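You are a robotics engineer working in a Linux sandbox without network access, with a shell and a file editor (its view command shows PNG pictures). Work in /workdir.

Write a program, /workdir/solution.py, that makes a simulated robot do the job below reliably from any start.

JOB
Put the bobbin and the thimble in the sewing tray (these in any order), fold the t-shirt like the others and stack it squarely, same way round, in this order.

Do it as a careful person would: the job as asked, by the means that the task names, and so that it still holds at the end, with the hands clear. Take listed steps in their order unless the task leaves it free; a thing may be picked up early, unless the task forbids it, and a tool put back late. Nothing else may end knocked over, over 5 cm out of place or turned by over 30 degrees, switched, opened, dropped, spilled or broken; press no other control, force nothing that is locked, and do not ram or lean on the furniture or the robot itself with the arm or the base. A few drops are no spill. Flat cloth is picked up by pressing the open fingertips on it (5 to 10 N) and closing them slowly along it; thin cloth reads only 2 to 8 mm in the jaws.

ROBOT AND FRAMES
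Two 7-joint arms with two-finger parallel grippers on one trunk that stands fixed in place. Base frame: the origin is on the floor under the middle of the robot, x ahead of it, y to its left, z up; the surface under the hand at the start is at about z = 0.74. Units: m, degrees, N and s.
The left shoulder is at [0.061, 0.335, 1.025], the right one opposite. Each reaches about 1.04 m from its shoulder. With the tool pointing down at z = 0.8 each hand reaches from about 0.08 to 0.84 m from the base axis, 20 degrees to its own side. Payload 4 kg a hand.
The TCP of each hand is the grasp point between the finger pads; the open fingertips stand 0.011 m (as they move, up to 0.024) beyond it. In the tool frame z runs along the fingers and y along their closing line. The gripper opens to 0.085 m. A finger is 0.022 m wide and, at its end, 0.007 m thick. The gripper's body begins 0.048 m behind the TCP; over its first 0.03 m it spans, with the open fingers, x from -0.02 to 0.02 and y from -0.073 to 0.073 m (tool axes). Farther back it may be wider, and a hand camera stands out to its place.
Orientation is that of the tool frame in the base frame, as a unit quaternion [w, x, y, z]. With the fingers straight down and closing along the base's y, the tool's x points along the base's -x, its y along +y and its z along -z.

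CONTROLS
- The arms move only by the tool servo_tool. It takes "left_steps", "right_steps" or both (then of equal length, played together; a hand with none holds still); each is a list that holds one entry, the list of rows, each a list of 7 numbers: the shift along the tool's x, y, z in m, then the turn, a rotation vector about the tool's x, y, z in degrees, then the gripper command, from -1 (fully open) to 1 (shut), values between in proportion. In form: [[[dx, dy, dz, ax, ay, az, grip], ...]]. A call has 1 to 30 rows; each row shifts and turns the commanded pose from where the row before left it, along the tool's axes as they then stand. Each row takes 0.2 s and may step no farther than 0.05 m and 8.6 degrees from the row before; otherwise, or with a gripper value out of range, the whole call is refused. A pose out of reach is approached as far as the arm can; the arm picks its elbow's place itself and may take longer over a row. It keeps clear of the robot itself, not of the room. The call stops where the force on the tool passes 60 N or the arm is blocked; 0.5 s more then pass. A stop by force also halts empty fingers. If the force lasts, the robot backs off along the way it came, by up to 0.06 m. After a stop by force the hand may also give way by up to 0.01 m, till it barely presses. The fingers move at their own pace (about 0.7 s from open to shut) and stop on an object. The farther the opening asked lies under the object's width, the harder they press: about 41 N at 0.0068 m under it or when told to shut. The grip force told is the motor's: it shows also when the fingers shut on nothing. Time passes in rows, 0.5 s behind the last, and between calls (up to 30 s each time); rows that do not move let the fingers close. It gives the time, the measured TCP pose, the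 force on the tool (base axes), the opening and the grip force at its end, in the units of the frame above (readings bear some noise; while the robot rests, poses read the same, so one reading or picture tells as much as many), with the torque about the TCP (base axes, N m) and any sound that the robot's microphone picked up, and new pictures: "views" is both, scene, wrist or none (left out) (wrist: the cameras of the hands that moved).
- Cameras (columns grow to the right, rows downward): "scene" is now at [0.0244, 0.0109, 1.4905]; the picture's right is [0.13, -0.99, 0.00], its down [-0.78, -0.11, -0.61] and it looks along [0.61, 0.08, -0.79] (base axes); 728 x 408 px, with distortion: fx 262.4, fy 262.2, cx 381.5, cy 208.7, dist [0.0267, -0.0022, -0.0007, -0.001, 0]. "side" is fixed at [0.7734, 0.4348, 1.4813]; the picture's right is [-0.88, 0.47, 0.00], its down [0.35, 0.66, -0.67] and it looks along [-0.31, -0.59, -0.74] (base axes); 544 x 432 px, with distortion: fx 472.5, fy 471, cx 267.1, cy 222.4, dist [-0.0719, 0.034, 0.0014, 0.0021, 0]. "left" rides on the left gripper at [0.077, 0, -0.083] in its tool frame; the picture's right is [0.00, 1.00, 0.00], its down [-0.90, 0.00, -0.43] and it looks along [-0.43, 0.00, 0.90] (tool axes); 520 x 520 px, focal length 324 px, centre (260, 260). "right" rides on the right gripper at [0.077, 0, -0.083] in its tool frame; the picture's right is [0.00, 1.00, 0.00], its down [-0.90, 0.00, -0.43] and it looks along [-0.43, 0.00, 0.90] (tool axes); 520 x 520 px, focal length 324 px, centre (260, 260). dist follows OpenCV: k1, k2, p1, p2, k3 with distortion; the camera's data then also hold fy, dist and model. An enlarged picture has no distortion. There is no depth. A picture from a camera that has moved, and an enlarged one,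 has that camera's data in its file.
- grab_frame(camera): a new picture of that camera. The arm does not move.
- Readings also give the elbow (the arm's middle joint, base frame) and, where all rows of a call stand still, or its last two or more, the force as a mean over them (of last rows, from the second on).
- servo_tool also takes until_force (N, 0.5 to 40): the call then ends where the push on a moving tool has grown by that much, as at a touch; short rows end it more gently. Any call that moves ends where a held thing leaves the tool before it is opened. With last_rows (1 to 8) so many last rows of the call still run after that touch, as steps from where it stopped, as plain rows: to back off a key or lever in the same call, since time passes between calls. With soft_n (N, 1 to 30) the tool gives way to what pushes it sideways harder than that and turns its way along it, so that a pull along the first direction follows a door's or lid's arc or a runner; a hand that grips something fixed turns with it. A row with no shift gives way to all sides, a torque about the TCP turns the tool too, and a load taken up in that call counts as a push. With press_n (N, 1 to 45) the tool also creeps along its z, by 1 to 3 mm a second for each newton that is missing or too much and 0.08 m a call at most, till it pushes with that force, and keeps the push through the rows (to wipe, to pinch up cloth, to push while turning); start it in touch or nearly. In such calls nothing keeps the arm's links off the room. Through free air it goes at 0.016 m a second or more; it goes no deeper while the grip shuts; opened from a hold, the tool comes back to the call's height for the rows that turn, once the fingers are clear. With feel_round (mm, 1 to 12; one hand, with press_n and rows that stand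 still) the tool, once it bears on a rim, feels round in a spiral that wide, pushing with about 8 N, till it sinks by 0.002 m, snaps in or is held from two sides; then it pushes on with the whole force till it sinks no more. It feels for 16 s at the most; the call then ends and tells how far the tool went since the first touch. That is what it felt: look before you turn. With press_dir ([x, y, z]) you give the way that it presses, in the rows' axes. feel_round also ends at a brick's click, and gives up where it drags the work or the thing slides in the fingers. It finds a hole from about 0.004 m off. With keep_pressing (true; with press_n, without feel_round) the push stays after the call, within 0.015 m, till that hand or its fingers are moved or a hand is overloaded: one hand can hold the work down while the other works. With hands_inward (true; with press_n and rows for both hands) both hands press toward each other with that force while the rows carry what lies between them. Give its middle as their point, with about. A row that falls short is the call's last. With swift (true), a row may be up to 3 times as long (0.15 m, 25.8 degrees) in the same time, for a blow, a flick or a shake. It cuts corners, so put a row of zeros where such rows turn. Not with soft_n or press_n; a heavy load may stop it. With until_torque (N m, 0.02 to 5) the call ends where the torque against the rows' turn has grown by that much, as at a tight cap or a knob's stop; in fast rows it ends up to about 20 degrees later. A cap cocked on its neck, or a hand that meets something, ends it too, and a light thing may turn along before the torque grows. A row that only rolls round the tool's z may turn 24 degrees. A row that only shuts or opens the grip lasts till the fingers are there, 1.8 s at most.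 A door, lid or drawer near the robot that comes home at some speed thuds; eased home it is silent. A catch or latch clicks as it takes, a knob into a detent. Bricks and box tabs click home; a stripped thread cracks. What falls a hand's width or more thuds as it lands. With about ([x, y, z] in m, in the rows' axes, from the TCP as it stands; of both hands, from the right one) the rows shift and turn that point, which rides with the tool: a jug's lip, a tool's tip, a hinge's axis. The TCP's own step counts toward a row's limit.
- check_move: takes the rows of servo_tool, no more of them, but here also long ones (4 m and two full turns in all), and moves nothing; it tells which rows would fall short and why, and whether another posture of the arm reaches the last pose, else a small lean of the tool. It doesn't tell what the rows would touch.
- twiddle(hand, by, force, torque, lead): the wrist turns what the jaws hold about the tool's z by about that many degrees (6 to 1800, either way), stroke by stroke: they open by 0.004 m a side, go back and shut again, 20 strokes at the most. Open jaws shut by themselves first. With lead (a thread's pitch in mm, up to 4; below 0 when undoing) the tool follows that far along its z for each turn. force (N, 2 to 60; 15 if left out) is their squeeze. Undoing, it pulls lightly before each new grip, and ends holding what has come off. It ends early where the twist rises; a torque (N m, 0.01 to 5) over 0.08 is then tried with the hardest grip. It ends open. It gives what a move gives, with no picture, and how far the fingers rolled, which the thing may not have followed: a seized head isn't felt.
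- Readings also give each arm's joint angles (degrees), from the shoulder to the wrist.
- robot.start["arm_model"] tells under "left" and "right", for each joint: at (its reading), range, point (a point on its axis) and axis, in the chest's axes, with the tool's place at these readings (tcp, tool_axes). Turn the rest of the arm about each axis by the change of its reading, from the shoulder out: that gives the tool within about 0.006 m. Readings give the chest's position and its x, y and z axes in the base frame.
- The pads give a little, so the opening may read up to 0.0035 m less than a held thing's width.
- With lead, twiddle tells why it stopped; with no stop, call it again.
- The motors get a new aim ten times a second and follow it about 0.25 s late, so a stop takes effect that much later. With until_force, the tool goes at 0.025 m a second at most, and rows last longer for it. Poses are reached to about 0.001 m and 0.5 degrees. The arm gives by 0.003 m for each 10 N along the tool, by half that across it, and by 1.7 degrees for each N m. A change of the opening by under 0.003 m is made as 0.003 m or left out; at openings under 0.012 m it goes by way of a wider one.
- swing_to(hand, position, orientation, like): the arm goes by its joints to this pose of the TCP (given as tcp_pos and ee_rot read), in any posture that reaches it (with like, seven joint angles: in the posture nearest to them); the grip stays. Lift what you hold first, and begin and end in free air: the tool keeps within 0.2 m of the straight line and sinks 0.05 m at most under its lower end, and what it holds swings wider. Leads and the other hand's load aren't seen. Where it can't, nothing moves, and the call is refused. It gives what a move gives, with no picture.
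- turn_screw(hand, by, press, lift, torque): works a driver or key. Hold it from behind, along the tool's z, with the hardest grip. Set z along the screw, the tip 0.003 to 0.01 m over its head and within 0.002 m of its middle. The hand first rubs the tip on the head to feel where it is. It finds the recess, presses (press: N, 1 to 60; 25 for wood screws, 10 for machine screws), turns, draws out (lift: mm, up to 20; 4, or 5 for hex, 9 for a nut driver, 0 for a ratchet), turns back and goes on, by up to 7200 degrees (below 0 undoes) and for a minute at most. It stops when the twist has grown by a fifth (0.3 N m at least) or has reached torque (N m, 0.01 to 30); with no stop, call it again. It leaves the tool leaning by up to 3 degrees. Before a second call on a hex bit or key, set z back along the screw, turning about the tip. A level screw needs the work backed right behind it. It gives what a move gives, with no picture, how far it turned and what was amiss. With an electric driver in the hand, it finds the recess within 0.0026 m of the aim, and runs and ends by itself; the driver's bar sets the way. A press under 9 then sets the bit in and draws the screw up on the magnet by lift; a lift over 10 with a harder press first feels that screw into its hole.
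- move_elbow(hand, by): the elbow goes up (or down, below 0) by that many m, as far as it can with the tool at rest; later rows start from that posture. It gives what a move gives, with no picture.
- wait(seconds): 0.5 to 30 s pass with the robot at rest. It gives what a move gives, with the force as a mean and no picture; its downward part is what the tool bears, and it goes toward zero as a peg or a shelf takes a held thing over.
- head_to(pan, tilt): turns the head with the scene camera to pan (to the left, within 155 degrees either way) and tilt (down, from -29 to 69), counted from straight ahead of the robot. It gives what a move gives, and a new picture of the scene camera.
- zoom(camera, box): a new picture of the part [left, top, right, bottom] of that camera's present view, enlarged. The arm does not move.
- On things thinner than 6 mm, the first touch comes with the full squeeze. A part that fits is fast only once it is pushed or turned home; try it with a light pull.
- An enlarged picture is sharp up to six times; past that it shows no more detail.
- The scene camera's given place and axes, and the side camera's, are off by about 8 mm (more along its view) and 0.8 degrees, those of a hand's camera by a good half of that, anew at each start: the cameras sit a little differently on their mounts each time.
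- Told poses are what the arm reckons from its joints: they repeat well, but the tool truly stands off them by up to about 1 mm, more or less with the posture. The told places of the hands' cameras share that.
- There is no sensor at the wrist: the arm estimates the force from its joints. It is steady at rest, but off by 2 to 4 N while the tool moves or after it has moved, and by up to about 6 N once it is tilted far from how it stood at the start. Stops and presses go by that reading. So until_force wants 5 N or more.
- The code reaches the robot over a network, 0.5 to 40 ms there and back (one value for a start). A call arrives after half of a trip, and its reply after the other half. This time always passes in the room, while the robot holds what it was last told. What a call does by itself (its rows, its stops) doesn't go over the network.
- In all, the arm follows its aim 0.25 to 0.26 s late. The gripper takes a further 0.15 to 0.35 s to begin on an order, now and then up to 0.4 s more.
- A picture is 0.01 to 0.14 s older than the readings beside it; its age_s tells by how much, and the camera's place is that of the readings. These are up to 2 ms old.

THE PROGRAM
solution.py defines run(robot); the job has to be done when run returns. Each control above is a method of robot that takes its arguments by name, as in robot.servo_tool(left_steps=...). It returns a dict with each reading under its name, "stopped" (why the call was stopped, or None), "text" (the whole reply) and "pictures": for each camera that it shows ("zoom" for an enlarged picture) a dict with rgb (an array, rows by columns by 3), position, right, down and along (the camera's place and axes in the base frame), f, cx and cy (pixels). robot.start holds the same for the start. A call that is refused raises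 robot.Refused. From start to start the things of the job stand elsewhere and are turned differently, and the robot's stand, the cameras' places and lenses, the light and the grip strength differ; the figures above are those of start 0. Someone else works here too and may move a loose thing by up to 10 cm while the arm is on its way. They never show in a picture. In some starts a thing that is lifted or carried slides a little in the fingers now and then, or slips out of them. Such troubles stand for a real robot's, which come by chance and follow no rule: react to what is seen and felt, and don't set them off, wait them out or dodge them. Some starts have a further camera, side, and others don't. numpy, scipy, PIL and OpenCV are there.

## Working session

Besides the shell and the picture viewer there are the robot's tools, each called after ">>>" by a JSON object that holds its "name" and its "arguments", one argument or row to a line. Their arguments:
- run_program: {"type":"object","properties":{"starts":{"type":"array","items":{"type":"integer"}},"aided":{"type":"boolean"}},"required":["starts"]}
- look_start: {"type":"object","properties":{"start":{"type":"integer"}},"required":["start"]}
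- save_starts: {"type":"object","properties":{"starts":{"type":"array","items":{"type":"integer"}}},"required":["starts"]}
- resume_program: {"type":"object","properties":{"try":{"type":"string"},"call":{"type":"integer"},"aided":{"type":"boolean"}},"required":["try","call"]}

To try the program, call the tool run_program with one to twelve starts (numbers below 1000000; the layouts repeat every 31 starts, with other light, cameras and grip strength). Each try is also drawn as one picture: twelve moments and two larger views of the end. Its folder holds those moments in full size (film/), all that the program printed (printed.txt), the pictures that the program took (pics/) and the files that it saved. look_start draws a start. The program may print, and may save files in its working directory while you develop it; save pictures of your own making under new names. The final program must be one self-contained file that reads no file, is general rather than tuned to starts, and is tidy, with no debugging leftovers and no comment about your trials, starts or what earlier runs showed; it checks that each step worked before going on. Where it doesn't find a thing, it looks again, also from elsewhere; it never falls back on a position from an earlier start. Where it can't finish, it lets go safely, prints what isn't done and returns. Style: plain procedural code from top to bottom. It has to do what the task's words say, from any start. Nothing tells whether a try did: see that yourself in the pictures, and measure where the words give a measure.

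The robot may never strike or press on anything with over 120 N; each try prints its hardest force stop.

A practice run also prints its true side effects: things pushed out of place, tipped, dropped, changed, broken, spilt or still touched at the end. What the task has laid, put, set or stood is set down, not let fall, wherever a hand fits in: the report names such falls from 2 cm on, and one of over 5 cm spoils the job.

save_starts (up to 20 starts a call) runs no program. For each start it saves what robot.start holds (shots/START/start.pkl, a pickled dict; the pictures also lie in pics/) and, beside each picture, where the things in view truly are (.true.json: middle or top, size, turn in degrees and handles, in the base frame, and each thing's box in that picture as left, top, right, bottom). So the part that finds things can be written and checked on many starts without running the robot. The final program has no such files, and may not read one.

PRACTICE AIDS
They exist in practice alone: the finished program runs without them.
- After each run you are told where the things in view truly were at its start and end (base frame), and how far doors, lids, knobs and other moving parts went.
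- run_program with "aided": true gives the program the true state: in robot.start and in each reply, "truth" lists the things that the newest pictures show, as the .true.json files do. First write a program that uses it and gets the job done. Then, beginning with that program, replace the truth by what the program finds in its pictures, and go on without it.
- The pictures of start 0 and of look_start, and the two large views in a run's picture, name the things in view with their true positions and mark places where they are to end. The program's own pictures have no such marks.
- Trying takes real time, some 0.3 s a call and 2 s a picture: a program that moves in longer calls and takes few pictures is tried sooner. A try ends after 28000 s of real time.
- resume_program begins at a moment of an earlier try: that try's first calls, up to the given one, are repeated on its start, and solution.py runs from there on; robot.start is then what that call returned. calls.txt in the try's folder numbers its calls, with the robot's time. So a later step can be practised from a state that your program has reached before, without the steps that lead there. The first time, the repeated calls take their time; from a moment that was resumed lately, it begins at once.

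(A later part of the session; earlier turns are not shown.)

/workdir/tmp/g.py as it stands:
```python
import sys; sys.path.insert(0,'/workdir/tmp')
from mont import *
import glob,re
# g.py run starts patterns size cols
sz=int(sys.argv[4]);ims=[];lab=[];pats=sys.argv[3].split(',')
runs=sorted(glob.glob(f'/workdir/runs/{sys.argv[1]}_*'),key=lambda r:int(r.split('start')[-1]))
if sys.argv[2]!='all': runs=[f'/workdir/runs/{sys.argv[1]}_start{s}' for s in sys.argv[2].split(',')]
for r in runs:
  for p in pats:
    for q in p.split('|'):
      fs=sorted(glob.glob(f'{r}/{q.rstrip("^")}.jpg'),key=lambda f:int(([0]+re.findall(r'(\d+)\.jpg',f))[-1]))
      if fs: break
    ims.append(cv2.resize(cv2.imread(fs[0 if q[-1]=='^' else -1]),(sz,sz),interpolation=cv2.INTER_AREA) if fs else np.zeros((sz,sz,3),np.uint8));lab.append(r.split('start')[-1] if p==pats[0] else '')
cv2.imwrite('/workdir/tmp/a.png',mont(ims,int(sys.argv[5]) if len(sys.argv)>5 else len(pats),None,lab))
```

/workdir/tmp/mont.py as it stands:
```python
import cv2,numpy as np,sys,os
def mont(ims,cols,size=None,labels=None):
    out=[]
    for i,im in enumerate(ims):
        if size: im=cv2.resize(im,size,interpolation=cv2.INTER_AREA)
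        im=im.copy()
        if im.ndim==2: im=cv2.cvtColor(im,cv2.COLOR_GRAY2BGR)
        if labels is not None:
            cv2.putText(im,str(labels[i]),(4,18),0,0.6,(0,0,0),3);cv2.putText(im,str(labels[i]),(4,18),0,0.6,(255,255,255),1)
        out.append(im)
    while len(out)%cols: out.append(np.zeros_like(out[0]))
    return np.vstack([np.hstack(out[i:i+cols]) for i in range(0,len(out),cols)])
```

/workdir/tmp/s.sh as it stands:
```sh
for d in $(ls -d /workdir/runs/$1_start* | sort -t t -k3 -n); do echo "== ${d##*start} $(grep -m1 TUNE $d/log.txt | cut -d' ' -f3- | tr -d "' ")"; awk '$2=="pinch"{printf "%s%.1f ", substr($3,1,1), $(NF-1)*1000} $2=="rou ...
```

>>> {"name": "run_program", "arguments": {
  "starts": [713,714,715,716,717,718,719,720,721,722,727,731]
}}

```text
start 713: the program ran to its end; ended at 431 s after 183 calls; force stops 0; side effects: none; picture: runs/061_start713/film.png
truly, at the start (base frame, m): bobbin middle [0.543, -0.034, 0.759], turned -164.0 degrees; tee tray top [0.632, 0.14, 0.744], turned 0.0 degrees; thimble middle [0.504, 0.032, 0.751], turned 64.0 degrees; baby t-shirt middle [0.728, -0.117, 0.763], its own corners (two of the hem, then the upper outer ends) [[0.775, -0.174, 0.775], [0.625, -0.151, 0.742], [0.73, -0.019, 0.741], [0.797, -0.16, 0.767]], the middle of its top edge [0.786, -0.172, 0.742], 25% lying open; reel divider middle [0.517, 0.29, 0.771], turned 0.0 degrees; end cheek middle [0.555, 0.275, 0.771], turned 0.0 degrees; reel divider middle [0.593, 0.29, 0.771], turned 0.0 degrees; folded baby t-shirt middle [0.737, -0.322, 0.77], turned -83.0 degrees; reel divider middle [0.631, 0.29, 0.771], turned 0.0 degrees; folded baby t-shirt middle [0.747, -0.314, 0.75], turned -86.0 degrees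; sewing tray middle [0.632, 0.14, 0.754], turned 0.0 degrees; upright holder middle [0.612, 0.29, 0.747], turned 0.0 degrees; end cheek middle [0.669, 0.275, 0.771], turned 0.0 degrees; guide bar middle [0.485, 0.475, 0.764], turned -180.0 degrees
truly, at the end (base frame, m): bobbin middle [0.607, 0.139, 0.763], turned 174.0 degrees; tee tray top [0.632, 0.14, 0.744], turned 0.0 degrees; thimble middle [0.659, 0.139, 0.755], turned 95.0 degrees; baby t-shirt middle [0.733, -0.327, 0.793], its own corners (two of the hem, then the upper outer ends) [[0.817, -0.267, 0.782], [0.804, -0.386, 0.782], [0.719, -0.311, 0.794], [0.737, -0.358, 0.794]], the middle of its top edge [0.822, -0.323, 0.782], 31% lying open; guide bar middle [0.485, 0.475, 0.764], turned -180.0 degrees; rod knob middle [0.517, 0.475, 0.759], turned -180.0 degrees; rod holder middle [0.517, 0.475, 0.752], turned -90.0 degrees; reel rod middle [0.549, 0.478, 0.764], turned -180.0 degrees; reel divider middle [0.517, 0.29, 0.771], turned 0.0 degrees; end cheek middle [0.555, 0.275, 0.771], turned 0.0 degrees; reel divider middle [0.593, 0.29, 0.771], turned 0.0 degrees; reel divider middle [0.631, 0.29, 0.771], turned 0.0 degrees; upright holder middle [0.612, 0.29, 0.747], turned 0.0 degrees; dispenser board middle [0.681, 0.475, 0.75], turned -90.0 degrees; end cheek middle [0.669, 0.275, 0.771], turned 0.0 degrees; folded baby t-shirt middle [0.737, -0.322, 0.77], turned -83.0 degrees

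start 714: the program ran to its end; ended at 557 s after 204 calls; force stops 0; side effects: none; picture: runs/061_start714/film.png
truly, at the start (base frame, m): bobbin middle [0.41, -0.063, 0.759], turned 29.0 degrees; tee tray top [0.532, 0.14, 0.744], turned 0.0 degrees; thimble middle [0.453, -0.006, 0.751], turned -49.0 degrees; baby t-shirt middle [0.579, -0.047, 0.763], its own corners (two of the hem, then the upper outer ends) [[0.636, -0.095, 0.775], [0.484, -0.1, 0.742], [0.563, 0.049, 0.741], [0.655, -0.077, 0.767]], the middle of its top edge [0.647, -0.091, 0.742], 25% lying open; folded baby t-shirt middle [0.507, -0.346, 0.77], turned -66.0 degrees; folded baby t-shirt middle [0.513, -0.334, 0.75], turned -69.0 degrees; sewing tray middle [0.532, 0.14, 0.754], turned 0.0 degrees; end cheek middle [0.455, 0.275, 0.771], turned 0.0 degrees; reel divider middle [0.417, 0.29, 0.771], turned 0.0 degrees; reel divider middle [0.493, 0.29, 0.771], turned 0.0 degrees; reel divider middle [0.531, 0.29, 0.771], turned 0.0 degrees; end cheek middle [0.569, 0.275, 0.771], turned 0.0 degrees; upright holder middle [0.512, 0.29, 0.747], turned 0.0 degrees; reel divider middle [0.607, 0.29, 0.771], turned 0.0 degrees
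truly, at the end (base frame, m): bobbin middle [0.506, 0.139, 0.763], turned 74.0 degrees; tee tray top [0.532, 0.14, 0.744], turned 0.0 degrees; thimble middle [0.558, 0.139, 0.755], turned -5.0 degrees; baby t-shirt middle [0.504, -0.351, 0.792], its own corners (two of the hem, then the upper outer ends) [[0.54, -0.28, 0.782], [0.598, -0.415, 0.758], [0.49, -0.335, 0.801], [0.516, -0.376, 0.785]], the middle of its top edge [0.586, -0.312, 0.782], 31% lying open; guide bar middle [0.385, 0.475, 0.764], turned -180.0 degrees; rod knob middle [0.417, 0.475, 0.759], turned -180.0 degrees; reel rod middle [0.449, 0.478, 0.764], turned -180.0 degrees; folded baby t-shirt middle [0.508, -0.346, 0.77], turned -66.0 degrees; rod holder middle [0.417, 0.475, 0.752], turned -90.0 degrees; folded baby t-shirt middle [0.513, -0.334, 0.75], turned -69.0 degrees; reel divider middle [0.417, 0.29, 0.771], turned 0.0 degrees; end cheek middle [0.455, 0.275, 0.771], turned 0.0 degrees; reel divider middle [0.493, 0.29, 0.771], turned 0.0 degrees; reel divider middle [0.531, 0.29, 0.771], turned 0.0 degrees; dispenser board middle [0.581, 0.475, 0.75], turned -90.0 degrees; upright holder middle [0.512, 0.29, 0.747], turned 0.0 degrees

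start 715: the program ran to its end; ended at 548 s after 196 calls; force stops 0; side effects: none; picture: runs/061_start715/film.png
truly, at the start (base frame, m): bobbin middle [0.351, -0.08, 0.759], turned 168.0 degrees; tee tray top [0.432, 0.14, 0.744], turned 0.0 degrees; thimble middle [0.369, -0.288, 0.751], turned 134.0 degrees; baby t-shirt middle [0.55, -0.131, 0.763], its own corners (two of the hem, then the upper outer ends) [[0.603, -0.183, 0.775], [0.451, -0.176, 0.742], [0.541, -0.034, 0.741], [0.623, -0.166, 0.767]], the middle of its top edge [0.614, -0.18, 0.742], 25% lying open; folded baby t-shirt middle [0.496, -0.36, 0.77], turned -86.0 degrees; folded baby t-shirt middle [0.506, -0.354, 0.75], turned -88.0 degrees; sewing tray middle [0.432, 0.14, 0.754], turned 0.0 degrees; end cheek middle [0.469, 0.275, 0.771], turned 0.0 degrees; reel divider middle [0.431, 0.29, 0.771], turned 0.0 degrees; reel divider middle [0.507, 0.29, 0.771], turned 0.0 degrees; reel divider middle [0.393, 0.29, 0.771], turned 0.0 degrees; end cheek middle [0.355, 0.275, 0.771], turned 0.0 degrees; upright holder middle [0.412, 0.29, 0.747], turned 0.0 degrees; reel divider middle [0.317, 0.29, 0.771], turned 0.0 degrees
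truly, at the end (base frame, m): bobbin middle [0.406, 0.141, 0.763], turned -131.0 degrees; tee tray top [0.432, 0.14, 0.744], turned 0.0 degrees; thimble middle [0.46, 0.14, 0.755], turned 118.0 degrees; baby t-shirt middle [0.496, -0.357, 0.793], its own corners (two of the hem, then the upper outer ends) [[0.573, -0.291, 0.786], [0.559, -0.414, 0.782], [0.486, -0.352, 0.8], [0.488, -0.374, 0.789]], the middle of its top edge [0.588, -0.355, 0.783], 30% lying open; reel rod middle [0.349, 0.478, 0.764], turned -180.0 degrees; folded baby t-shirt middle [0.497, -0.36, 0.77], turned -86.0 degrees; rod knob middle [0.317, 0.475, 0.759], turned -180.0 degrees; guide bar middle [0.285, 0.475, 0.764], turned -180.0 degrees; rod holder middle [0.317, 0.475, 0.752], turned -90.0 degrees; folded baby t-shirt middle [0.506, -0.354, 0.75], turned -88.0 degrees; dispenser board middle [0.481, 0.475, 0.75], turned -90.0 degrees; reel divider middle [0.393, 0.29, 0.771], turned 0.0 degrees; reel divider middle [0.431, 0.29, 0.771], turned 0.0 degrees; end cheek middle [0.355, 0.275, 0.771], turned 0.0 degrees; reel divider middle [0.317, 0.29, 0.771], turned 0.0 degrees; end cheek middle [0.469, 0.275, 0.771], turned 0.0 degrees

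start 716: the program ran to its end; ended at 514 s after 192 calls; force stops 0; side effects: none; picture: runs/061_start716/film.png
truly, at the start (base frame, m): bobbin middle [0.308, 0.007, 0.759], turned -77.0 degrees; tee tray top [0.432, 0.14, 0.744], turned 0.0 degrees; thimble middle [0.286, -0.13, 0.751], turned 156.0 degrees; baby t-shirt middle [0.488, -0.17, 0.763], its own corners (two of the hem, then the upper outer ends) [[0.542, -0.221, 0.775], [0.39, -0.217, 0.742], [0.477, -0.073, 0.741], [0.562, -0.204, 0.767]], the middle of its top edge [0.553, -0.218, 0.742], 25% lying open; folded baby t-shirt middle [0.492, -0.349, 0.77], turned -93.0 degrees; folded baby t-shirt middle [0.5, -0.349, 0.75], turned -96.0 degrees; reel divider middle [0.507, 0.29, 0.771], turned 0.0 degrees; end cheek middle [0.469, 0.275, 0.771], turned 0.0 degrees; reel divider middle [0.431, 0.29, 0.771], turned 0.0 degrees; sewing tray middle [0.432, 0.14, 0.754], turned 0.0 degrees; reel divider middle [0.393, 0.29, 0.771], turned 0.0 degrees; upright holder middle [0.412, 0.29, 0.747], turned 0.0 degrees; end cheek middle [0.355, 0.275, 0.771], turned 0.0 degrees; reel divider middle [0.317, 0.29, 0.771], turned 0.0 degrees; dispenser leaflet middle [0.711, 0.475, 0.873], turned -90.0 degrees; dispenser board middle [0.481, 0.475, 0.75], turned -90.0 degrees
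truly, at the end (base frame, m): bobbin middle [0.406, 0.14, 0.763], turned -32.0 degrees; tee tray top [0.432, 0.14, 0.744], turned 0.0 degrees; thimble middle [0.46, 0.139, 0.755], turned -144.0 degrees; baby t-shirt middle [0.489, -0.347, 0.793], its own corners (two of the hem, then the upper outer ends) [[0.562, -0.286, 0.782], [0.552, -0.43, 0.783], [0.496, -0.352, 0.796], [0.486, -0.351, 0.792]], the middle of its top edge [0.557, -0.363, 0.785], 31% lying open; reel rod middle [0.35, 0.478, 0.764], turned -180.0 degrees; folded baby t-shirt middle [0.492, -0.349, 0.77], turned -93.0 degrees; rod knob middle [0.318, 0.475, 0.759], turned -180.0 degrees; guide bar middle [0.286, 0.475, 0.764], turned -180.0 degrees; rod holder middle [0.317, 0.475, 0.752], turned -90.0 degrees; folded baby t-shirt middle [0.5, -0.349, 0.75], turned -96.0 degrees; dispenser board middle [0.481, 0.475, 0.75], turned -90.0 degrees; reel divider middle [0.393, 0.29, 0.771], turned 0.0 degrees; reel divider middle [0.431, 0.29, 0.771], turned 0.0 degrees; end cheek middle [0.355, 0.275, 0.771], turned 0.0 degrees; reel divider middle [0.317, 0.29, 0.771], turned 0.0 degrees; end cheek middle [0.469, 0.275, 0.771], turned 0.0 degrees

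start 717: the program ran to its end; ended at 476 s after 194 calls; force stops 0; side effects: none; picture: runs/061_start717/film.png
truly, at the start (base frame, m): bobbin middle [0.612, -0.089, 0.759], turned -115.0 degrees; tee tray top [0.632, 0.09, 0.744], turned 0.0 degrees; thimble middle [0.523, 0.012, 0.751], turned -98.0 degrees; baby t-shirt middle [0.703, -0.173, 0.763], its own corners (two of the hem, then the upper outer ends) [[0.743, -0.234, 0.775], [0.597, -0.196, 0.742], [0.714, -0.076, 0.741], [0.767, -0.223, 0.767]], the middle of its top edge [0.755, -0.234, 0.742], 25% lying open; reel divider middle [0.517, 0.24, 0.771], turned 0.0 degrees; end cheek middle [0.555, 0.225, 0.771], turned 0.0 degrees; folded baby t-shirt middle [0.609, -0.388, 0.77], turned -112.0 degrees; reel divider middle [0.593, 0.24, 0.771], turned 0.0 degrees; folded baby t-shirt middle [0.617, -0.393, 0.75], turned -114.0 degrees; sewing tray middle [0.632, 0.09, 0.754], turned 0.0 degrees; reel divider middle [0.631, 0.24, 0.771], turned 0.0 degrees; upright holder middle [0.612, 0.24, 0.747], turned 0.0 degrees; end cheek middle [0.669, 0.225, 0.771], turned 0.0 degrees; reel divider middle [0.707, 0.24, 0.771], turned 0.0 degrees; guide bar middle [0.486, 0.425, 0.764], turned -180.0 degrees; rod knob middle [0.518, 0.425, 0.759], turned -180.0 degrees
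truly, at the end (base frame, m): bobbin middle [0.605, 0.089, 0.763], turned -140.0 degrees; tee tray top [0.632, 0.09, 0.744], turned 0.0 degrees; thimble middle [0.658, 0.09, 0.755], turned -69.0 degrees; baby t-shirt middle [0.603, -0.388, 0.792], its own corners (two of the hem, then the upper outer ends) [[0.712, -0.356, 0.79], [0.63, -0.491, 0.756], [0.597, -0.364, 0.798], [0.591, -0.393, 0.785]], the middle of its top edge [0.676, -0.416, 0.782], 31% lying open; guide bar middle [0.486, 0.425, 0.764], turned -180.0 degrees; rod knob middle [0.518, 0.425, 0.759], turned -180.0 degrees; reel rod middle [0.55, 0.428, 0.764], turned -180.0 degrees; rod holder middle [0.517, 0.425, 0.752], turned -90.0 degrees; folded baby t-shirt middle [0.609, -0.388, 0.77], turned -112.0 degrees; reel divider middle [0.517, 0.24, 0.771], turned 0.0 degrees; folded baby t-shirt middle [0.617, -0.393, 0.75], turned -114.0 degrees; end cheek middle [0.555, 0.225, 0.771], turned 0.0 degrees; reel divider middle [0.593, 0.24, 0.771], turned 0.0 degrees; dispenser board middle [0.681, 0.425, 0.75], turned -90.0 degrees; reel divider middle [0.631, 0.24, 0.771], turned 0.0 degrees; upright holder middle [0.612, 0.24, 0.747], turned 0.0 degrees

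start 718: the program ran to its end; ended at 487 s after 195 calls; force stops 0; side effects: none; picture: runs/061_start718/film.png
truly, at the start (base frame, m): bobbin middle [0.388, -0.159, 0.759], turned -26.0 degrees; tee tray top [0.482, 0.09, 0.744], turned 0.0 degrees; thimble middle [0.386, -0.308, 0.751], turned -72.0 degrees; baby t-shirt middle [0.574, -0.179, 0.763], its own corners (two of the hem, then the upper outer ends) [[0.645, -0.2, 0.775], [0.508, -0.265, 0.742], [0.521, -0.097, 0.741], [0.656, -0.176, 0.767]], the middle of its top edge [0.654, -0.192, 0.742], 25% lying open; sewing tray middle [0.482, 0.09, 0.754], turned 0.0 degrees; folded baby t-shirt middle [0.601, -0.376, 0.77], turned -87.0 degrees; end cheek middle [0.405, 0.225, 0.771], turned 0.0 degrees; reel divider middle [0.367, 0.24, 0.771], turned 0.0 degrees; folded baby t-shirt middle [0.611, -0.371, 0.75], turned -89.0 degrees; reel divider middle [0.443, 0.24, 0.771], turned 0.0 degrees; reel divider middle [0.481, 0.24, 0.771], turned 0.0 degrees; end cheek middle [0.519, 0.225, 0.771], turned 0.0 degrees; upright holder middle [0.462, 0.24, 0.747], turned 0.0 degrees; reel divider middle [0.557, 0.24, 0.771], turned 0.0 degrees
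truly, at the end (base frame, m): bobbin middle [0.458, 0.101, 0.763], turned -44.0 degrees; tee tray top [0.485, 0.1, 0.744], turned -3.0 degrees; thimble middle [0.508, 0.098, 0.755], turned -76.0 degrees; baby t-shirt middle [0.595, -0.379, 0.792], its own corners (two of the hem, then the upper outer ends) [[0.675, -0.316, 0.782], [0.669, -0.434, 0.789], [0.599, -0.353, 0.798], [0.589, -0.386, 0.794]], the middle of its top edge [0.689, -0.384, 0.782], 30% lying open; reel rod middle [0.4, 0.428, 0.764], turned -180.0 degrees; guide bar middle [0.336, 0.425, 0.764], turned -180.0 degrees; rod knob middle [0.368, 0.425, 0.759], turned -180.0 degrees; rod holder middle [0.367, 0.425, 0.752], turned -90.0 degrees; dispenser board middle [0.531, 0.425, 0.75], turned -90.0 degrees; reel divider middle [0.367, 0.24, 0.771], turned 0.0 degrees; reel divider middle [0.443, 0.24, 0.771], turned 0.0 degrees; end cheek middle [0.405, 0.225, 0.771], turned 0.0 degrees; folded baby t-shirt middle [0.602, -0.376, 0.77], turned -87.0 degrees; reel divider middle [0.481, 0.24, 0.771], turned 0.0 degrees; upright holder middle [0.462, 0.24, 0.747], turned 0.0 degrees; end cheek middle [0.519, 0.225, 0.771], turned 0.0 degrees

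start 719: the program ran to its end; ended at 423 s after 175 calls; force stops 0; side effects: none; picture: runs/061_start719/film.png
truly, at the start (base frame, m): bobbin middle [0.608, -0.175, 0.759], turned -174.0 degrees; tee tray top [0.632, 0.04, 0.744], turned 0.0 degrees; thimble middle [0.417, -0.244, 0.751], turned 21.0 degrees; baby t-shirt middle [0.715, -0.252, 0.763], its own corners (two of the hem, then the upper outer ends) [[0.765, -0.307, 0.775], [0.614, -0.292, 0.742], [0.711, -0.155, 0.741], [0.786, -0.291, 0.767]], the middle of its top edge [0.776, -0.305, 0.742], 25% lying open; end cheek middle [0.555, 0.175, 0.771], turned 0.0 degrees; reel divider middle [0.517, 0.19, 0.771], turned 0.0 degrees; sewing tray middle [0.632, 0.04, 0.754], turned 0.0 degrees; reel divider middle [0.593, 0.19, 0.771], turned 0.0 degrees; reel divider middle [0.631, 0.19, 0.771], turned 0.0 degrees; end cheek middle [0.669, 0.175, 0.771], turned 0.0 degrees; upright holder middle [0.612, 0.19, 0.747], turned 0.0 degrees; reel divider middle [0.707, 0.19, 0.771], turned 0.0 degrees; folded baby t-shirt middle [0.781, -0.456, 0.77], turned -76.0 degrees; folded baby t-shirt middle [0.788, -0.445, 0.75], turned -78.0 degrees
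truly, at the end (base frame, m): bobbin middle [0.608, 0.041, 0.763], turned 156.0 degrees; tee tray top [0.632, 0.04, 0.744], turned 0.0 degrees; thimble middle [0.658, 0.042, 0.755], turned 81.0 degrees; baby t-shirt middle [0.781, -0.458, 0.791], its own corners (two of the hem, then the upper outer ends) [[0.857, -0.394, 0.78], [0.865, -0.522, 0.756], [0.754, -0.443, 0.794], [0.781, -0.482, 0.785]], the middle of its top edge [0.869, -0.432, 0.781], 32% lying open; guide bar middle [0.486, 0.375, 0.764], turned -180.0 degrees; rod knob middle [0.517, 0.375, 0.759], turned -180.0 degrees; reel rod middle [0.55, 0.378, 0.764], turned -180.0 degrees; rod holder middle [0.517, 0.375, 0.752], turned -90.0 degrees; reel divider middle [0.517, 0.19, 0.771], turned 0.0 degrees; end cheek middle [0.555, 0.175, 0.771], turned 0.0 degrees; dispenser board middle [0.681, 0.375, 0.75], turned -90.0 degrees; reel divider middle [0.593, 0.19, 0.771], turned 0.0 degrees

start 720: the program ran to its end; ended at 494 s after 195 calls; force stops 0; side effects: none; picture: runs/061_start720/film.png
truly, at the start (base frame, m): bobbin middle [0.435, -0.226, 0.759], turned 47.0 degrees; tee tray top [0.582, 0.09, 0.744], turned 0.0 degrees; thimble middle [0.41, -0.076, 0.751], turned -172.0 degrees; baby t-shirt middle [0.593, -0.136, 0.763], its own corners (two of the hem, then the upper outer ends) [[0.627, -0.202, 0.775], [0.485, -0.148, 0.742], [0.614, -0.041, 0.741], [0.652, -0.193, 0.767]], the middle of its top edge [0.638, -0.203, 0.742], 25% lying open; folded baby t-shirt middle [0.556, -0.402, 0.77], turned -75.0 degrees; sewing tray middle [0.582, 0.09, 0.754], turned 0.0 degrees; folded baby t-shirt middle [0.564, -0.391, 0.75], turned -77.0 degrees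; end cheek middle [0.505, 0.225, 0.771], turned 0.0 degrees; reel divider middle [0.543, 0.24, 0.771], turned 0.0 degrees; reel divider middle [0.581, 0.24, 0.771], turned 0.0 degrees; end cheek middle [0.619, 0.225, 0.771], turned 0.0 degrees; reel divider middle [0.467, 0.24, 0.771], turned 0.0 degrees; upright holder middle [0.562, 0.24, 0.747], turned 0.0 degrees; reel divider middle [0.657, 0.24, 0.771], turned 0.0 degrees
truly, at the end (base frame, m): bobbin middle [0.557, 0.089, 0.763], turned 18.0 degrees; tee tray top [0.582, 0.09, 0.744], turned 0.0 degrees; thimble middle [0.61, 0.089, 0.755], turned -128.0 degrees; baby t-shirt middle [0.55, -0.403, 0.791], its own corners (two of the hem, then the upper outer ends) [[0.596, -0.349, 0.783], [0.629, -0.47, 0.774], [0.535, -0.389, 0.792], [0.573, -0.427, 0.792]], the middle of its top edge [0.638, -0.391, 0.782], 33% lying open; guide bar middle [0.436, 0.425, 0.764], turned -180.0 degrees; rod knob middle [0.468, 0.425, 0.759], turned -180.0 degrees; reel rod middle [0.5, 0.428, 0.764], turned -180.0 degrees; rod holder middle [0.467, 0.425, 0.752], turned -90.0 degrees; folded baby t-shirt middle [0.556, -0.402, 0.77], turned -75.0 degrees; folded baby t-shirt middle [0.564, -0.391, 0.75], turned -77.0 degrees; reel divider middle [0.467, 0.24, 0.771], turned 0.0 degrees; end cheek middle [0.505, 0.225, 0.771], turned 0.0 degrees; reel divider middle [0.543, 0.24, 0.771], turned 0.0 degrees; dispenser board middle [0.631, 0.425, 0.75], turned -90.0 degrees; reel divider middle [0.581, 0.24, 0.771], turned 0.0 degrees; upright holder middle [0.562, 0.24, 0.747], turned 0.0 degrees

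start 721: the program ran to its end; ended at 457 s after 180 calls; force stops 0; side effects: none; picture: runs/061_start721/film.png
truly, at the start (base frame, m): bobbin middle [0.555, -0.222, 0.759], turned -71.0 degrees; tee tray top [0.682, 0.04, 0.744], turned 0.0 degrees; thimble middle [0.674, -0.127, 0.751], turned -154.0 degrees; baby t-shirt middle [0.751, -0.216, 0.763], its own corners (two of the hem, then the upper outer ends) [[0.813, -0.256, 0.775], [0.663, -0.28, 0.742], [0.722, -0.123, 0.741], [0.83, -0.236, 0.767]], the middle of its top edge [0.823, -0.251, 0.742], 25% lying open; reel divider middle [0.567, 0.19, 0.771], turned 0.0 degrees; end cheek middle [0.605, 0.175, 0.771], turned 0.0 degrees; reel divider middle [0.643, 0.19, 0.771], turned 0.0 degrees; reel divider middle [0.681, 0.19, 0.771], turned 0.0 degrees; upright holder middle [0.662, 0.19, 0.747], turned 0.0 degrees; sewing tray middle [0.682, 0.04, 0.754], turned 0.0 degrees; end cheek middle [0.719, 0.175, 0.771], turned 0.0 degrees; reel divider middle [0.757, 0.19, 0.771], turned 0.0 degrees; folded baby t-shirt middle [0.698, -0.453, 0.77], turned -92.0 degrees; guide bar middle [0.536, 0.375, 0.764], turned -180.0 degrees; rod knob middle [0.567, 0.375, 0.759], turned -180.0 degrees; folded baby t-shirt middle [0.706, -0.452, 0.75], turned -94.0 degrees
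truly, at the end (base frame, m): bobbin middle [0.656, 0.041, 0.763], turned -86.0 degrees; tee tray top [0.682, 0.04, 0.744], turned 0.0 degrees; thimble middle [0.71, 0.041, 0.755], turned -169.0 degrees; baby t-shirt middle [0.699, -0.447, 0.792], its own corners (two of the hem, then the upper outer ends) [[0.765, -0.41, 0.782], [0.78, -0.53, 0.785], [0.694, -0.422, 0.805], [0.73, -0.437, 0.795]], the middle of its top edge [0.79, -0.447, 0.778], 31% lying open; guide bar middle [0.536, 0.375, 0.764], turned -180.0 degrees; rod knob middle [0.567, 0.375, 0.759], turned -180.0 degrees; reel rod middle [0.6, 0.378, 0.764], turned -180.0 degrees; rod holder middle [0.567, 0.375, 0.752], turned -90.0 degrees; folded baby t-shirt middle [0.698, -0.453, 0.77], turned -91.0 degrees; reel divider middle [0.567, 0.19, 0.771], turned 0.0 degrees; folded baby t-shirt middle [0.706, -0.452, 0.75], turned -94.0 degrees; end cheek middle [0.605, 0.175, 0.771], turned 0.0 degrees

start 722: the program ran to its end; ended at 461 s after 185 calls; force stops 0; side effects: none; picture: runs/061_start722/film.png
truly, at the start (base frame, m): bobbin middle [0.456, 0.015, 0.759], turned -32.0 degrees; tee tray top [0.582, 0.14, 0.744], turned 0.0 degrees; thimble middle [0.544, -0.222, 0.751], turned -56.0 degrees; baby t-shirt middle [0.693, -0.075, 0.763], its own corners (two of the hem, then the upper outer ends) [[0.737, -0.134, 0.775], [0.589, -0.104, 0.742], [0.699, 0.022, 0.741], [0.76, -0.121, 0.767]], the middle of its top edge [0.749, -0.133, 0.742], 25% lying open; reel divider middle [0.467, 0.29, 0.771], turned 0.0 degrees; end cheek middle [0.505, 0.275, 0.771], turned 0.0 degrees; folded baby t-shirt middle [0.617, -0.396, 0.77], turned -88.0 degrees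; sewing tray middle [0.582, 0.14, 0.754], turned 0.0 degrees; reel divider middle [0.543, 0.29, 0.771], turned 0.0 degrees; folded baby t-shirt middle [0.625, -0.393, 0.75], turned -91.0 degrees; reel divider middle [0.581, 0.29, 0.771], turned 0.0 degrees; upright holder middle [0.562, 0.29, 0.747], turned 0.0 degrees; end cheek middle [0.619, 0.275, 0.771], turned 0.0 degrees; reel divider middle [0.657, 0.29, 0.771], turned 0.0 degrees
truly, at the end (base frame, m): bobbin middle [0.557, 0.142, 0.763], turned -2.0 degrees; tee tray top [0.582, 0.14, 0.744], turned 0.0 degrees; thimble middle [0.608, 0.141, 0.755], turned -72.0 degrees; baby t-shirt middle [0.615, -0.402, 0.792], its own corners (two of the hem, then the upper outer ends) [[0.67, -0.378, 0.782], [0.675, -0.445, 0.782], [0.607, -0.391, 0.794], [0.614, -0.444, 0.79]], the middle of its top edge [0.7, -0.415, 0.782], 32% lying open; guide bar middle [0.435, 0.475, 0.764], turned -180.0 degrees; rod knob middle [0.467, 0.475, 0.759], turned -180.0 degrees; reel rod middle [0.499, 0.478, 0.764], turned -180.0 degrees; rod holder middle [0.467, 0.475, 0.752], turned -90.0 degrees; reel divider middle [0.467, 0.29, 0.771], turned 0.0 degrees; end cheek middle [0.505, 0.275, 0.771], turned 0.0 degrees; folded baby t-shirt middle [0.617, -0.396, 0.77], turned -88.0 degrees; reel divider middle [0.543, 0.29, 0.771], turned 0.0 degrees; folded baby t-shirt middle [0.625, -0.393, 0.75], turned -91.0 degrees; reel divider middle [0.581, 0.29, 0.771], turned 0.0 degrees; upright holder middle [0.562, 0.29, 0.747], turned 0.0 degrees; dispenser board middle [0.631, 0.475, 0.75], turned -90.0 degrees

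start 727: the program ran to its end; ended at 169 s after 59 calls; force stops 0; side effects: none; picture: runs/061_start727/film.png
truly, at the start (base frame, m): bobbin middle [0.554, 0.23, 0.759], turned -6.0 degrees; tee tray top [0.474, 0.375, 0.744], turned -43.0 degrees; thimble middle [0.516, 0.536, 0.751], turned 171.0 degrees; baby t-shirt middle [0.633, 0.471, 0.763], its own corners (two of the hem, then the upper outer ends) [[0.706, 0.475, 0.775], [0.601, 0.367, 0.742], [0.555, 0.528, 0.741], [0.708, 0.501, 0.767]], the middle of its top edge [0.712, 0.485, 0.742], 25% lying open; sewing tray middle [0.474, 0.375, 0.754], turned -43.0 degrees; end cheek middle [0.269, 0.658, 0.771], turned 45.0 degrees; reel divider middle [0.231, 0.641, 0.771], turned 45.0 degrees; reel divider middle [0.285, 0.695, 0.771], turned 45.0 degrees; reel divider middle [0.312, 0.722, 0.771], turned 45.0 degrees; end cheek middle [0.349, 0.738, 0.771], turned 45.0 degrees; upright holder middle [0.298, 0.709, 0.747], turned 45.0 degrees
truly, at the end (base frame, m): bobbin middle [0.495, 0.356, 0.763], turned -34.0 degrees; tee tray top [0.474, 0.375, 0.744], turned -43.0 degrees; thimble middle [0.455, 0.393, 0.755], turned 97.0 degrees; baby t-shirt middle [0.633, 0.471, 0.763], its own corners (two of the hem, then the upper outer ends) [[0.706, 0.475, 0.775], [0.601, 0.367, 0.742], [0.555, 0.528, 0.741], [0.708, 0.501, 0.767]], the middle of its top edge [0.712, 0.485, 0.742], 25% lying open; reel divider middle [0.231, 0.641, 0.771], turned 45.0 degrees; end cheek middle [0.269, 0.658, 0.771], turned 45.0 degrees; reel divider middle [0.285, 0.695, 0.771], turned 45.0 degrees; reel divider middle [0.312, 0.722, 0.771], turned 45.0 degrees; upright holder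 middle [0.298, 0.709, 0.747], turned 45.0 degrees; end cheek middle [0.349, 0.738, 0.771], turned 45.0 degrees; reel divider middle [0.366, 0.776, 0.771], turned 45.0 degrees; dispenser board middle [0.216, 0.888, 0.75], turned -45.0 degrees
Stopped, as the work is out of the arms' safe reach. Not done: fold the t-shirt; stack it squarely.

start 731: the program ran to its end; ended at 519 s after 194 calls; force stops 0; side effects: none; picture: runs/061_start731/film.png
truly, at the start (base frame, m): bobbin middle [0.451, -0.216, 0.759], turned -38.0 degrees; tee tray top [0.46, 0.06, 0.744], turned -146.0 degrees; thimble middle [0.482, -0.108, 0.751], turned 141.0 degrees; baby t-shirt middle [0.607, -0.162, 0.763], its own corners (two of the hem, then the upper outer ends) [[0.668, -0.203, 0.775], [0.518, -0.225, 0.742], [0.58, -0.069, 0.741], [0.685, -0.184, 0.767]], the middle of its top edge [0.679, -0.199, 0.742], 25% lying open; folded baby t-shirt middle [0.544, -0.389, 0.77], turned -100.0 degrees; folded baby t-shirt middle [0.553, -0.394, 0.75], turned -103.0 degrees; sewing tray middle [0.46, 0.06, 0.754], turned -146.0 degrees; end cheek middle [0.455, 0.225, 0.771], turned 0.0 degrees; reel divider middle [0.417, 0.24, 0.771], turned 0.0 degrees; reel divider middle [0.493, 0.24, 0.771], turned 0.0 degrees; reel divider middle [0.531, 0.24, 0.771], turned 0.0 degrees; end cheek middle [0.569, 0.225, 0.771], turned 0.0 degrees; upright holder middle [0.512, 0.24, 0.747], turned 0.0 degrees; reel divider middle [0.607, 0.24, 0.771], turned 0.0 degrees; rod knob middle [0.417, 0.425, 0.759], turned -180.0 degrees; guide bar middle [0.386, 0.425, 0.764], turned -180.0 degrees
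truly, at the end (base frame, m): bobbin middle [0.44, 0.045, 0.763], turned -20.0 degrees; tee tray top [0.46, 0.06, 0.744], turned -146.0 degrees; thimble middle [0.485, 0.075, 0.755], turned 143.0 degrees; baby t-shirt middle [0.541, -0.389, 0.793], its own corners (two of the hem, then the upper outer ends) [[0.643, -0.338, 0.773], [0.604, -0.467, 0.789], [0.529, -0.363, 0.798], [0.565, -0.398, 0.789]], the middle of its top edge [0.618, -0.421, 0.783], 30% lying open; guide bar middle [0.386, 0.425, 0.764], turned -180.0 degrees; rod knob middle [0.417, 0.425, 0.759], turned -180.0 degrees; reel rod middle [0.45, 0.428, 0.764], turned -180.0 degrees; rod holder middle [0.417, 0.425, 0.752], turned -90.0 degrees; folded baby t-shirt middle [0.544, -0.389, 0.77], turned -100.0 degrees; folded baby t-shirt middle [0.553, -0.394, 0.75], turned -103.0 degrees; reel divider middle [0.417, 0.24, 0.771], turned 0.0 degrees; dispenser board middle [0.581, 0.425, 0.75], turned -90.0 degrees; end cheek middle [0.455, 0.225, 0.771], turned 0.0 degrees; reel divider middle [0.493, 0.24, 0.771], turned 0.0 degrees; reel divider middle [0.531, 0.24, 0.771], turned 0.0 degrees; upright holder middle [0.512, 0.24, 0.747], turned 0.0 degrees
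```

```bash
cd /workdir && sh tmp/s.sh 061 | cut -c1-260; python3 tmp/g.py 061 713,714,715,716,717,718,719,720,721,722,731 'bundle_*,end' 250 6
```

```text
== 713 {}
[lay 18] l2.5 r2.5 [side 11] l2.5 r2.9 [hem 5] l2.5 r4.3 [stack 7] sc4.7 
-087 -088 -089 -089 -088 -089 -087] [ 118 12 122 124 182 205 137|-078 -08 -08 -08 -08 -078 -075] [ 072 079 084 085 084 085 081|
== 714 {}
[lay 2] l2.4 r2.4 [side 11] l3.2 r3.2 [first 36] [slide 2] <334 STOP stopped in row 3 (left hand): the held thing left the tool; the commanded pose is now the m> [hem 13] l4.0 r2.8 [first 130] [slide 1] [stack 8] sc5.6 
-078 -081 -085 -088 -088 -09 -087] [ 119 112 125 126 181 205 141|-074 -076 -079 -078 -078 -077 -074] [ 069 08 085 082 085 091 094|
== 715 {}
[lay 4] l2.0 r2.4 [side 12] l2.4 r2.4 [first 14] [slide 1] [hem 15] l3.2 r2.4 [first 1574] [slide 0] [stack 8] sc3.6 
-071 -076 -077 -08 -078 -078 -077] [ 116 121 124 127 182 204 136|-06 -064 -066 -068 -068 -067 -066] [ 083 083 087 089 089 09 087|
== 716 {}
[lay 6] l2.0 r2.3 [side 12] l2.0 r2.3 [first 53] [slide 0] [hem 12] l2.9 r3.5 [first 463] [slide 0] [stack 8] sc3.2 
-07 -075 -076 -079 -079 -079 -078] [ 11 118 123 128 181 205 138|-059 -062 -064 -066 -067 -067 -065] [ 081 085 094 091 092 094 091|
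== 717 {}
[lay 7] l2.2 r2.2 [side 12] l1.9 r2.2 [first 35] [slide 0] <308 STOP stopped in row 3 (right hand): the held thing left the tool; the commanded pose is now the > [hem 18] l1.5 r3.7 [stack 4] sc4.8 
-077 -081 -085 -086 -087 -09 -087] [ 111 119 125 127 181 205 139|-072 -073 -076 -076 -077 -08 -075] [ 078 082 09 091 089 09 088|
== 718 {}
[lay 8] l2.5 r2.5 [side 15] l2.5 r3.2 [hem 6] l3.5 r4.5 [first 1163] [slide 0] <396 STOP stopped in row 3 (left hand): the held thing left the tool; the commanded pose is now the m> [stack 5] sc4.5 
-08 -082 -083 -084 -081 -081 -077] [ 121 12 119 125 183 203 135|-075 -076 -076 -076 -072 -071 -069] [ 075 083 086 087 088 091 087|
== 719 {}
[lay 11] l2.4 r2.4 [side 14] l2.4 r2.9 [hem 5] l3.1 r3.6 [stack 5] sc6.7 
-081 -084 -087 -086 -087 -088 -083] [ 115 118 125 126 181 206 133|-072 -075 -079 -077 -078 -078 -072] [ 081 082 088 089 087 088 088|
== 720 {}
[lay 8] l2.0 r2.4 [side 14] l2.4 r2.4 [first 21] [slide 0] <318 STOP stopped in row 3 (right hand): the held thing left the tool; the commanded pose is now the > [hem 17] l2.0 r4.4 [stack 5] sc4.4 
-08 -083 -087 -09 -09 -093 -09 ] [ 111 119 124 126 183 203 138|-067 -072 -077 -08 -081 -081 -076] [ 081 086 083 085 082 082 081|
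== 721 {}
[lay 13] l2.0 r2.4 [side 18] l2.8 r2.4 [first 13] [hem 13] l2.8 r3.2 [stack 4] sc4.4 
-084 -085 -086 -086 -087 -088 -085] [ 115 12 123 127 18 204 141|-069 -073 -076 -077 -079 -082 -078] [ 07 075 083 083 08 078 077|
== 722 {}
[lay 4] l3.2 r2.4 [side 12] l3.6 r3.2 [first 12] [hem 12] l3.2 r2.8 [first 77] [slide 0] [stack 4] sc4.4 
-077 -081 -086 -087 -088 -089 -087] [ 113 116 125 128 183 206 139|-069 -073 -076 -076 -075 -076 -072] [ 068 084 087 087 086 091 09 |
== 727 {}
[lay 1051] [lay 1113] [lay 1248] [lay 1119] [lay 1390] <133 GIVEUP the work is out of the arms' safe reach> 

== 731 {}
[lay 17] l2.0 r2.4 [side 19] l2.4 r2.4 [first 49] [slide 0] [hem 27] l4.1 r3.7 [stack 7] sc4.8 
-072 -076 -079 -081 -08 -082 -083] [ 115 121 124 127 182 202 134|-064 -067 -071 -074 -075 -078 -08 ] [ 082 083 083 076 077 078 075|
```

View /workdir/tmp/a.png

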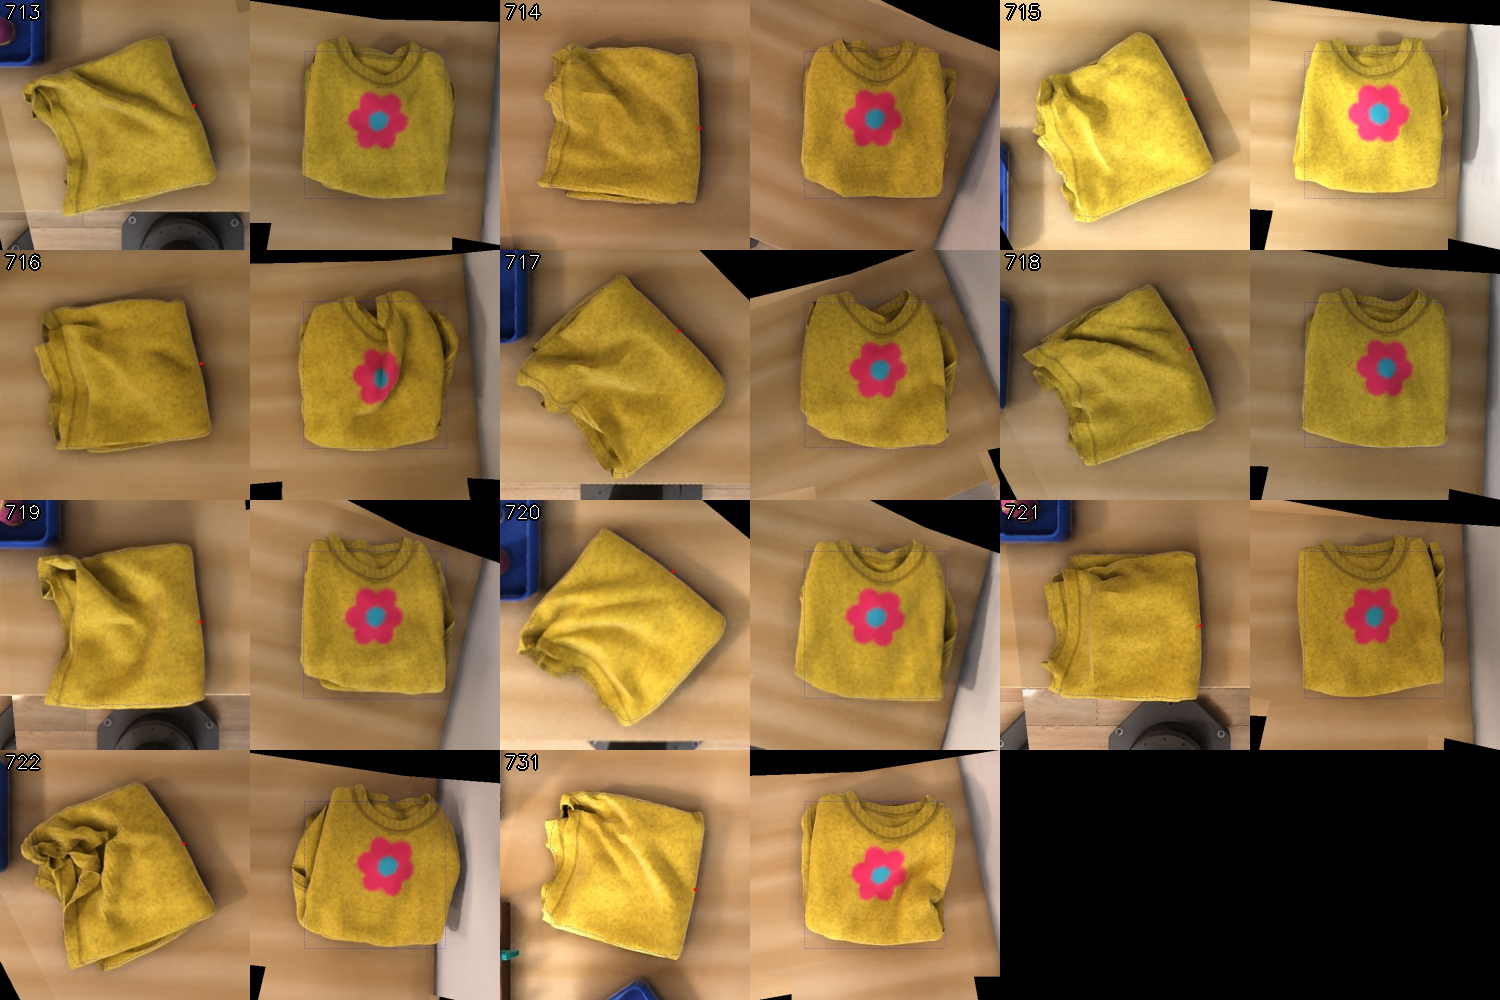

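```bash
cd /workdir && ls runs/061_start714 runs/061_start714/film; cat runs/061_start714/printed.txt; cat tmp/g.py; cat bx.sh; cat tmp/xs.py; ls dev
```

```text
runs/061_start714:
bundleH_5.jpg
bundleH_6.jpg
bundle_5.jpg
bundle_6.jpg
calls.txt
end.jpg
endH.jpg
film
film.png
heapH_1.jpg
heap_1.jpg
joints.txt
log.txt
map.jpg
pics
printed.txt
side-1H_2.jpg
side-1_2.jpg
side1H_3.jpg
side1_3.jpg
solution.py
state.pkl
stripH_4.jpg
strip_4.jpg

runs/061_start714/film:
00_0s.png
01_36s.png
02_58s.png
03_93s.png
04_114s.png
05_150s.png
06_178s.png
07_235s.png
08_312s.png
09_393s.png
10_469s.png
11_557s.png
import sys; sys.path.insert(0,'/workdir/tmp')
from mont import *
import glob,re
# g.py run starts patterns size cols
sz=int(sys.argv[4]);ims=[];lab=[];pats=sys.argv[3].split(',')
runs=sorted(glob.glob(f'/workdir/runs/{sys.argv[1]}_*'),key=lambda r:int(r.split('start')[-1]))
if sys.argv[2]!='all': runs=[f'/workdir/runs/{sys.argv[1]}_start{s}' for s in sys.argv[2].split(',')]
for r in runs:
  for p in pats:
    for q in p.split('|'):
      fs=sorted(glob.glob(f'{r}/{q.rstrip("^")}.jpg'),key=lambda f:int(([0]+re.findall(r'(\d+)\.jpg',f))[-1]))
      if fs: break
    ims.append(cv2.resize(cv2.imread(fs[0 if q[-1]=='^' else -1]),(sz,sz),interpolation=cv2.INTER_AREA) if fs else np.zeros((sz,sz,3),np.uint8));lab.append(r.split('start')[-1] if p==pats[0] else '')
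cv2.imwrite('/workdir/tmp/a.png',mont(ims,int(sys.argv[5]) if len(sys.argv)>5 else len(pats),None,lab))
#!/bin/sh
cd /workdir
./build.sh; cat dev/exp.py dev/xrun.py >> solution.py; echo "XT=$1" >> solution.py
import sys,glob,cv2,numpy as np
sz=int(sys.argv[1]);rows=[]
for r in sys.argv[3:]:
    d=glob.glob('/workdir/runs/%s_*'%r)[0]
    for group in sys.argv[2].split(';'):
        fs=[f for p in group.split(',') for f in sorted(glob.glob(d+'/'+p+'.jpg'))]
        if fs:
            im=np.hstack([cv2.resize(cv2.imread(f),(sz,sz),interpolation=cv2.INTER_AREA) for f in fs]);cv2.putText(im,r,(3,16),0,0.55,(255,255,255),1);rows.append(im)
W=max(r.shape[1] for r in rows);rows=[np.pad(r,((0,0),(0,W-r.shape[1]),(0,0))) for r in rows]
n=max(1500//W,1);rows+=[rows[0]*0]*(-len(rows)%n) if len(rows)>n else [];n=min(n,len(rows))
cv2.imwrite('/workdir/tmp/a.png',np.vstack([np.hstack(rows[i:i+n]) for i in range(0,len(rows),n)]))
e1.py
e2.py
e3.py
e3a.py
e4.py
e5.py
exp.py
hooks.py
k1.py
lib0.py
lib1.py
lib2.py
var.py
x0.py
xrun.py
xrun_old.py
```

```bash
cd /workdir && cat dev/exp.py dev/xrun.py; python3 tmp/g.py 061 714,717,719,716,722 'side1_*,bundle_*^,end,endH' 300 4; tail -45 runs/061_start714/calls.txt | cut -c1-110
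```

```text
LOGDIR=[]
def resumed(robot):
    import re,glob,json
    f = robot.grab_frame(camera='scene')['pictures']['scene']['f']
    ds=[d for r in XT.get('run','045').split(',') for d in glob.glob('/workdir/runs/%s_start*' % r)]
    def ff(d):
        j=json.load(open(d+'/pics/000_scene.json'));return j.get('f') or j.get('fx') or j.get('camera',{}).get('f')
    d=min(ds,key=lambda d:abs(ff(d)-f)); LOGDIR[:] = [d]
    state.update(pickle.load(open(d + '/state.pkl', 'rb'))[0])
    state['grip'] = {h: -1.0 for h in HANDS}; note(robot.start); mark_obstacles()
    state['robot'] = robot; state['t0'] = time.time(); state['n'] = 0
    state['cams'] = {}
    state['hasside'] = os.path.exists(d + '/pics/000_side.png')
    TUNE.update(XT); trace('TUNE', d, ff(d)-f, TUNE)
    return open(d + '/log.txt').read()
def snap2(robot,c,half=0.13):
    state['k'] = state.get('k', 0) + 1
    for cam in (['side'] if state['hasside'] else []) + ['scene']:
        if cam not in state['cams']:
            state['cams'][cam] = view_of(robot.grab_frame(camera=cam) | {q: state['now'][q] for q in ('left_joint angles', 'right_joint angles')}, cam)
        v = state['cams'][cam]; u = project(v, c); h = half * v['lens'][0, 0] / ((c - v['position'])@v['axes'][:,2])
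        H, W = v['rgb'].shape[:2]; h = min(h, H / 2 - 1); u = np.clip(u, [h, h], [W - h, H - h])
        cv2.imwrite('m%s%02d.jpg' % (cam, state['k']), robot.zoom(camera=cam, box=[int(u[0] - h), int(u[1] - h), int(u[0] + h), int(u[1] + h)])['pictures']['zoom']['rgb'][..., ::-1])


def run(robot):
    try:
        L=resumed(robot)
        import re
        m=re.findall(r'bundle \(\[(.*?)\] (\S+)\) (\S+)',L)[-1]
        lie,length=(np.array(m[0].split(),float),float(m[1])),float(m[2])
        lie,length,outline=see_folded(robot,lie,length)
        route,_=plan_stacking(lie,length,None);trace_route('stack',route)
        (hand, way), = set_out(robot, route).items()
        scoop(robot,hand,way)
        def sn():
            c=here(hand)[:3].copy();c[2]=max(c[2]-0.06,0.79);snap2(robot,c)
        f=T('film',0);last=T('last',12)
        if f==2:
            sn()
            for w in cut(way[2:8],[2,3,1,1,1]): carry(robot,{hand:[w]},0.03);sn()
            return
        carry(robot,{hand:way[3:8]},0.03);hold_still(robot,{hand:0},3)
        if f:
            carry(robot,{hand:way[8:10]},0.02);sn()
            for k in range(10,last): carry(robot,{hand:way[k:k+1]},0.02);sn()
            hold_still(robot,{hand:T('open',0.03)});sn()
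            for k in range(last,len(way)): glide(robot,{hand:way[k:k+1]},0.02);sn() if k<len(way)-1 else 0
        else:
            carry(robot,{hand:way[8:last]},0.02)
            let_go(robot, [hand], {hand: way[last:]}, T('open',0.03))
        snap2(robot,at_height(state['pile'][0],0.05))
        trace_end(robot,'pre')
        if not T('pats_too',0): return
        smooth(robot);trace_end(robot);check_stack(robot)
    except Exception: trace(traceback.format_exc()); print("EXC")
160 483.2 s servo_tool
161 484.3 s servo_tool
162 485.6 s servo_tool
163 491.3 s servo_tool
164 492.4 s servo_tool
165 495.9 s servo_tool
166 497.4 s servo_tool
167 499.3 s servo_tool
168 500.6 s servo_tool
169 509.6 s swing_to
170 510.4 s swing_to
171 512.3 s swing_to
172 514.0 s servo_tool
173 515.4 s servo_tool
174 516.4 s servo_tool
175 518.2 s servo_tool
176 519.6 s servo_tool
177 520.3 s servo_tool
178 522.1 s servo_tool
179 523.5 s servo_tool
180 525.2 s servo_tool
181 527.6 s servo_tool
182 529.0 s servo_tool
183 529.9 s servo_tool
184 531.5 s servo_tool
185 533.0 s servo_tool
186 534.4 s servo_tool
187 535.9 s servo_tool
188 537.5 s servo_tool
189 538.4 s servo_tool
190 539.3 s servo_tool
191 540.2 s swing_to
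192 541.8 s swing_to
193 542.7 s servo_tool
194 543.5 s swing_to
195 546.0 s swing_to
196 546.7 s servo_tool
197 548.5 s swing_to
198 549.4 s swing_to
199 550.1 s servo_tool
200 550.9 s swing_to
201 553.4 s swing_to
202 554.1 s servo_tool
203 555.7 s swing_to
204 556.9 s swing_to
```

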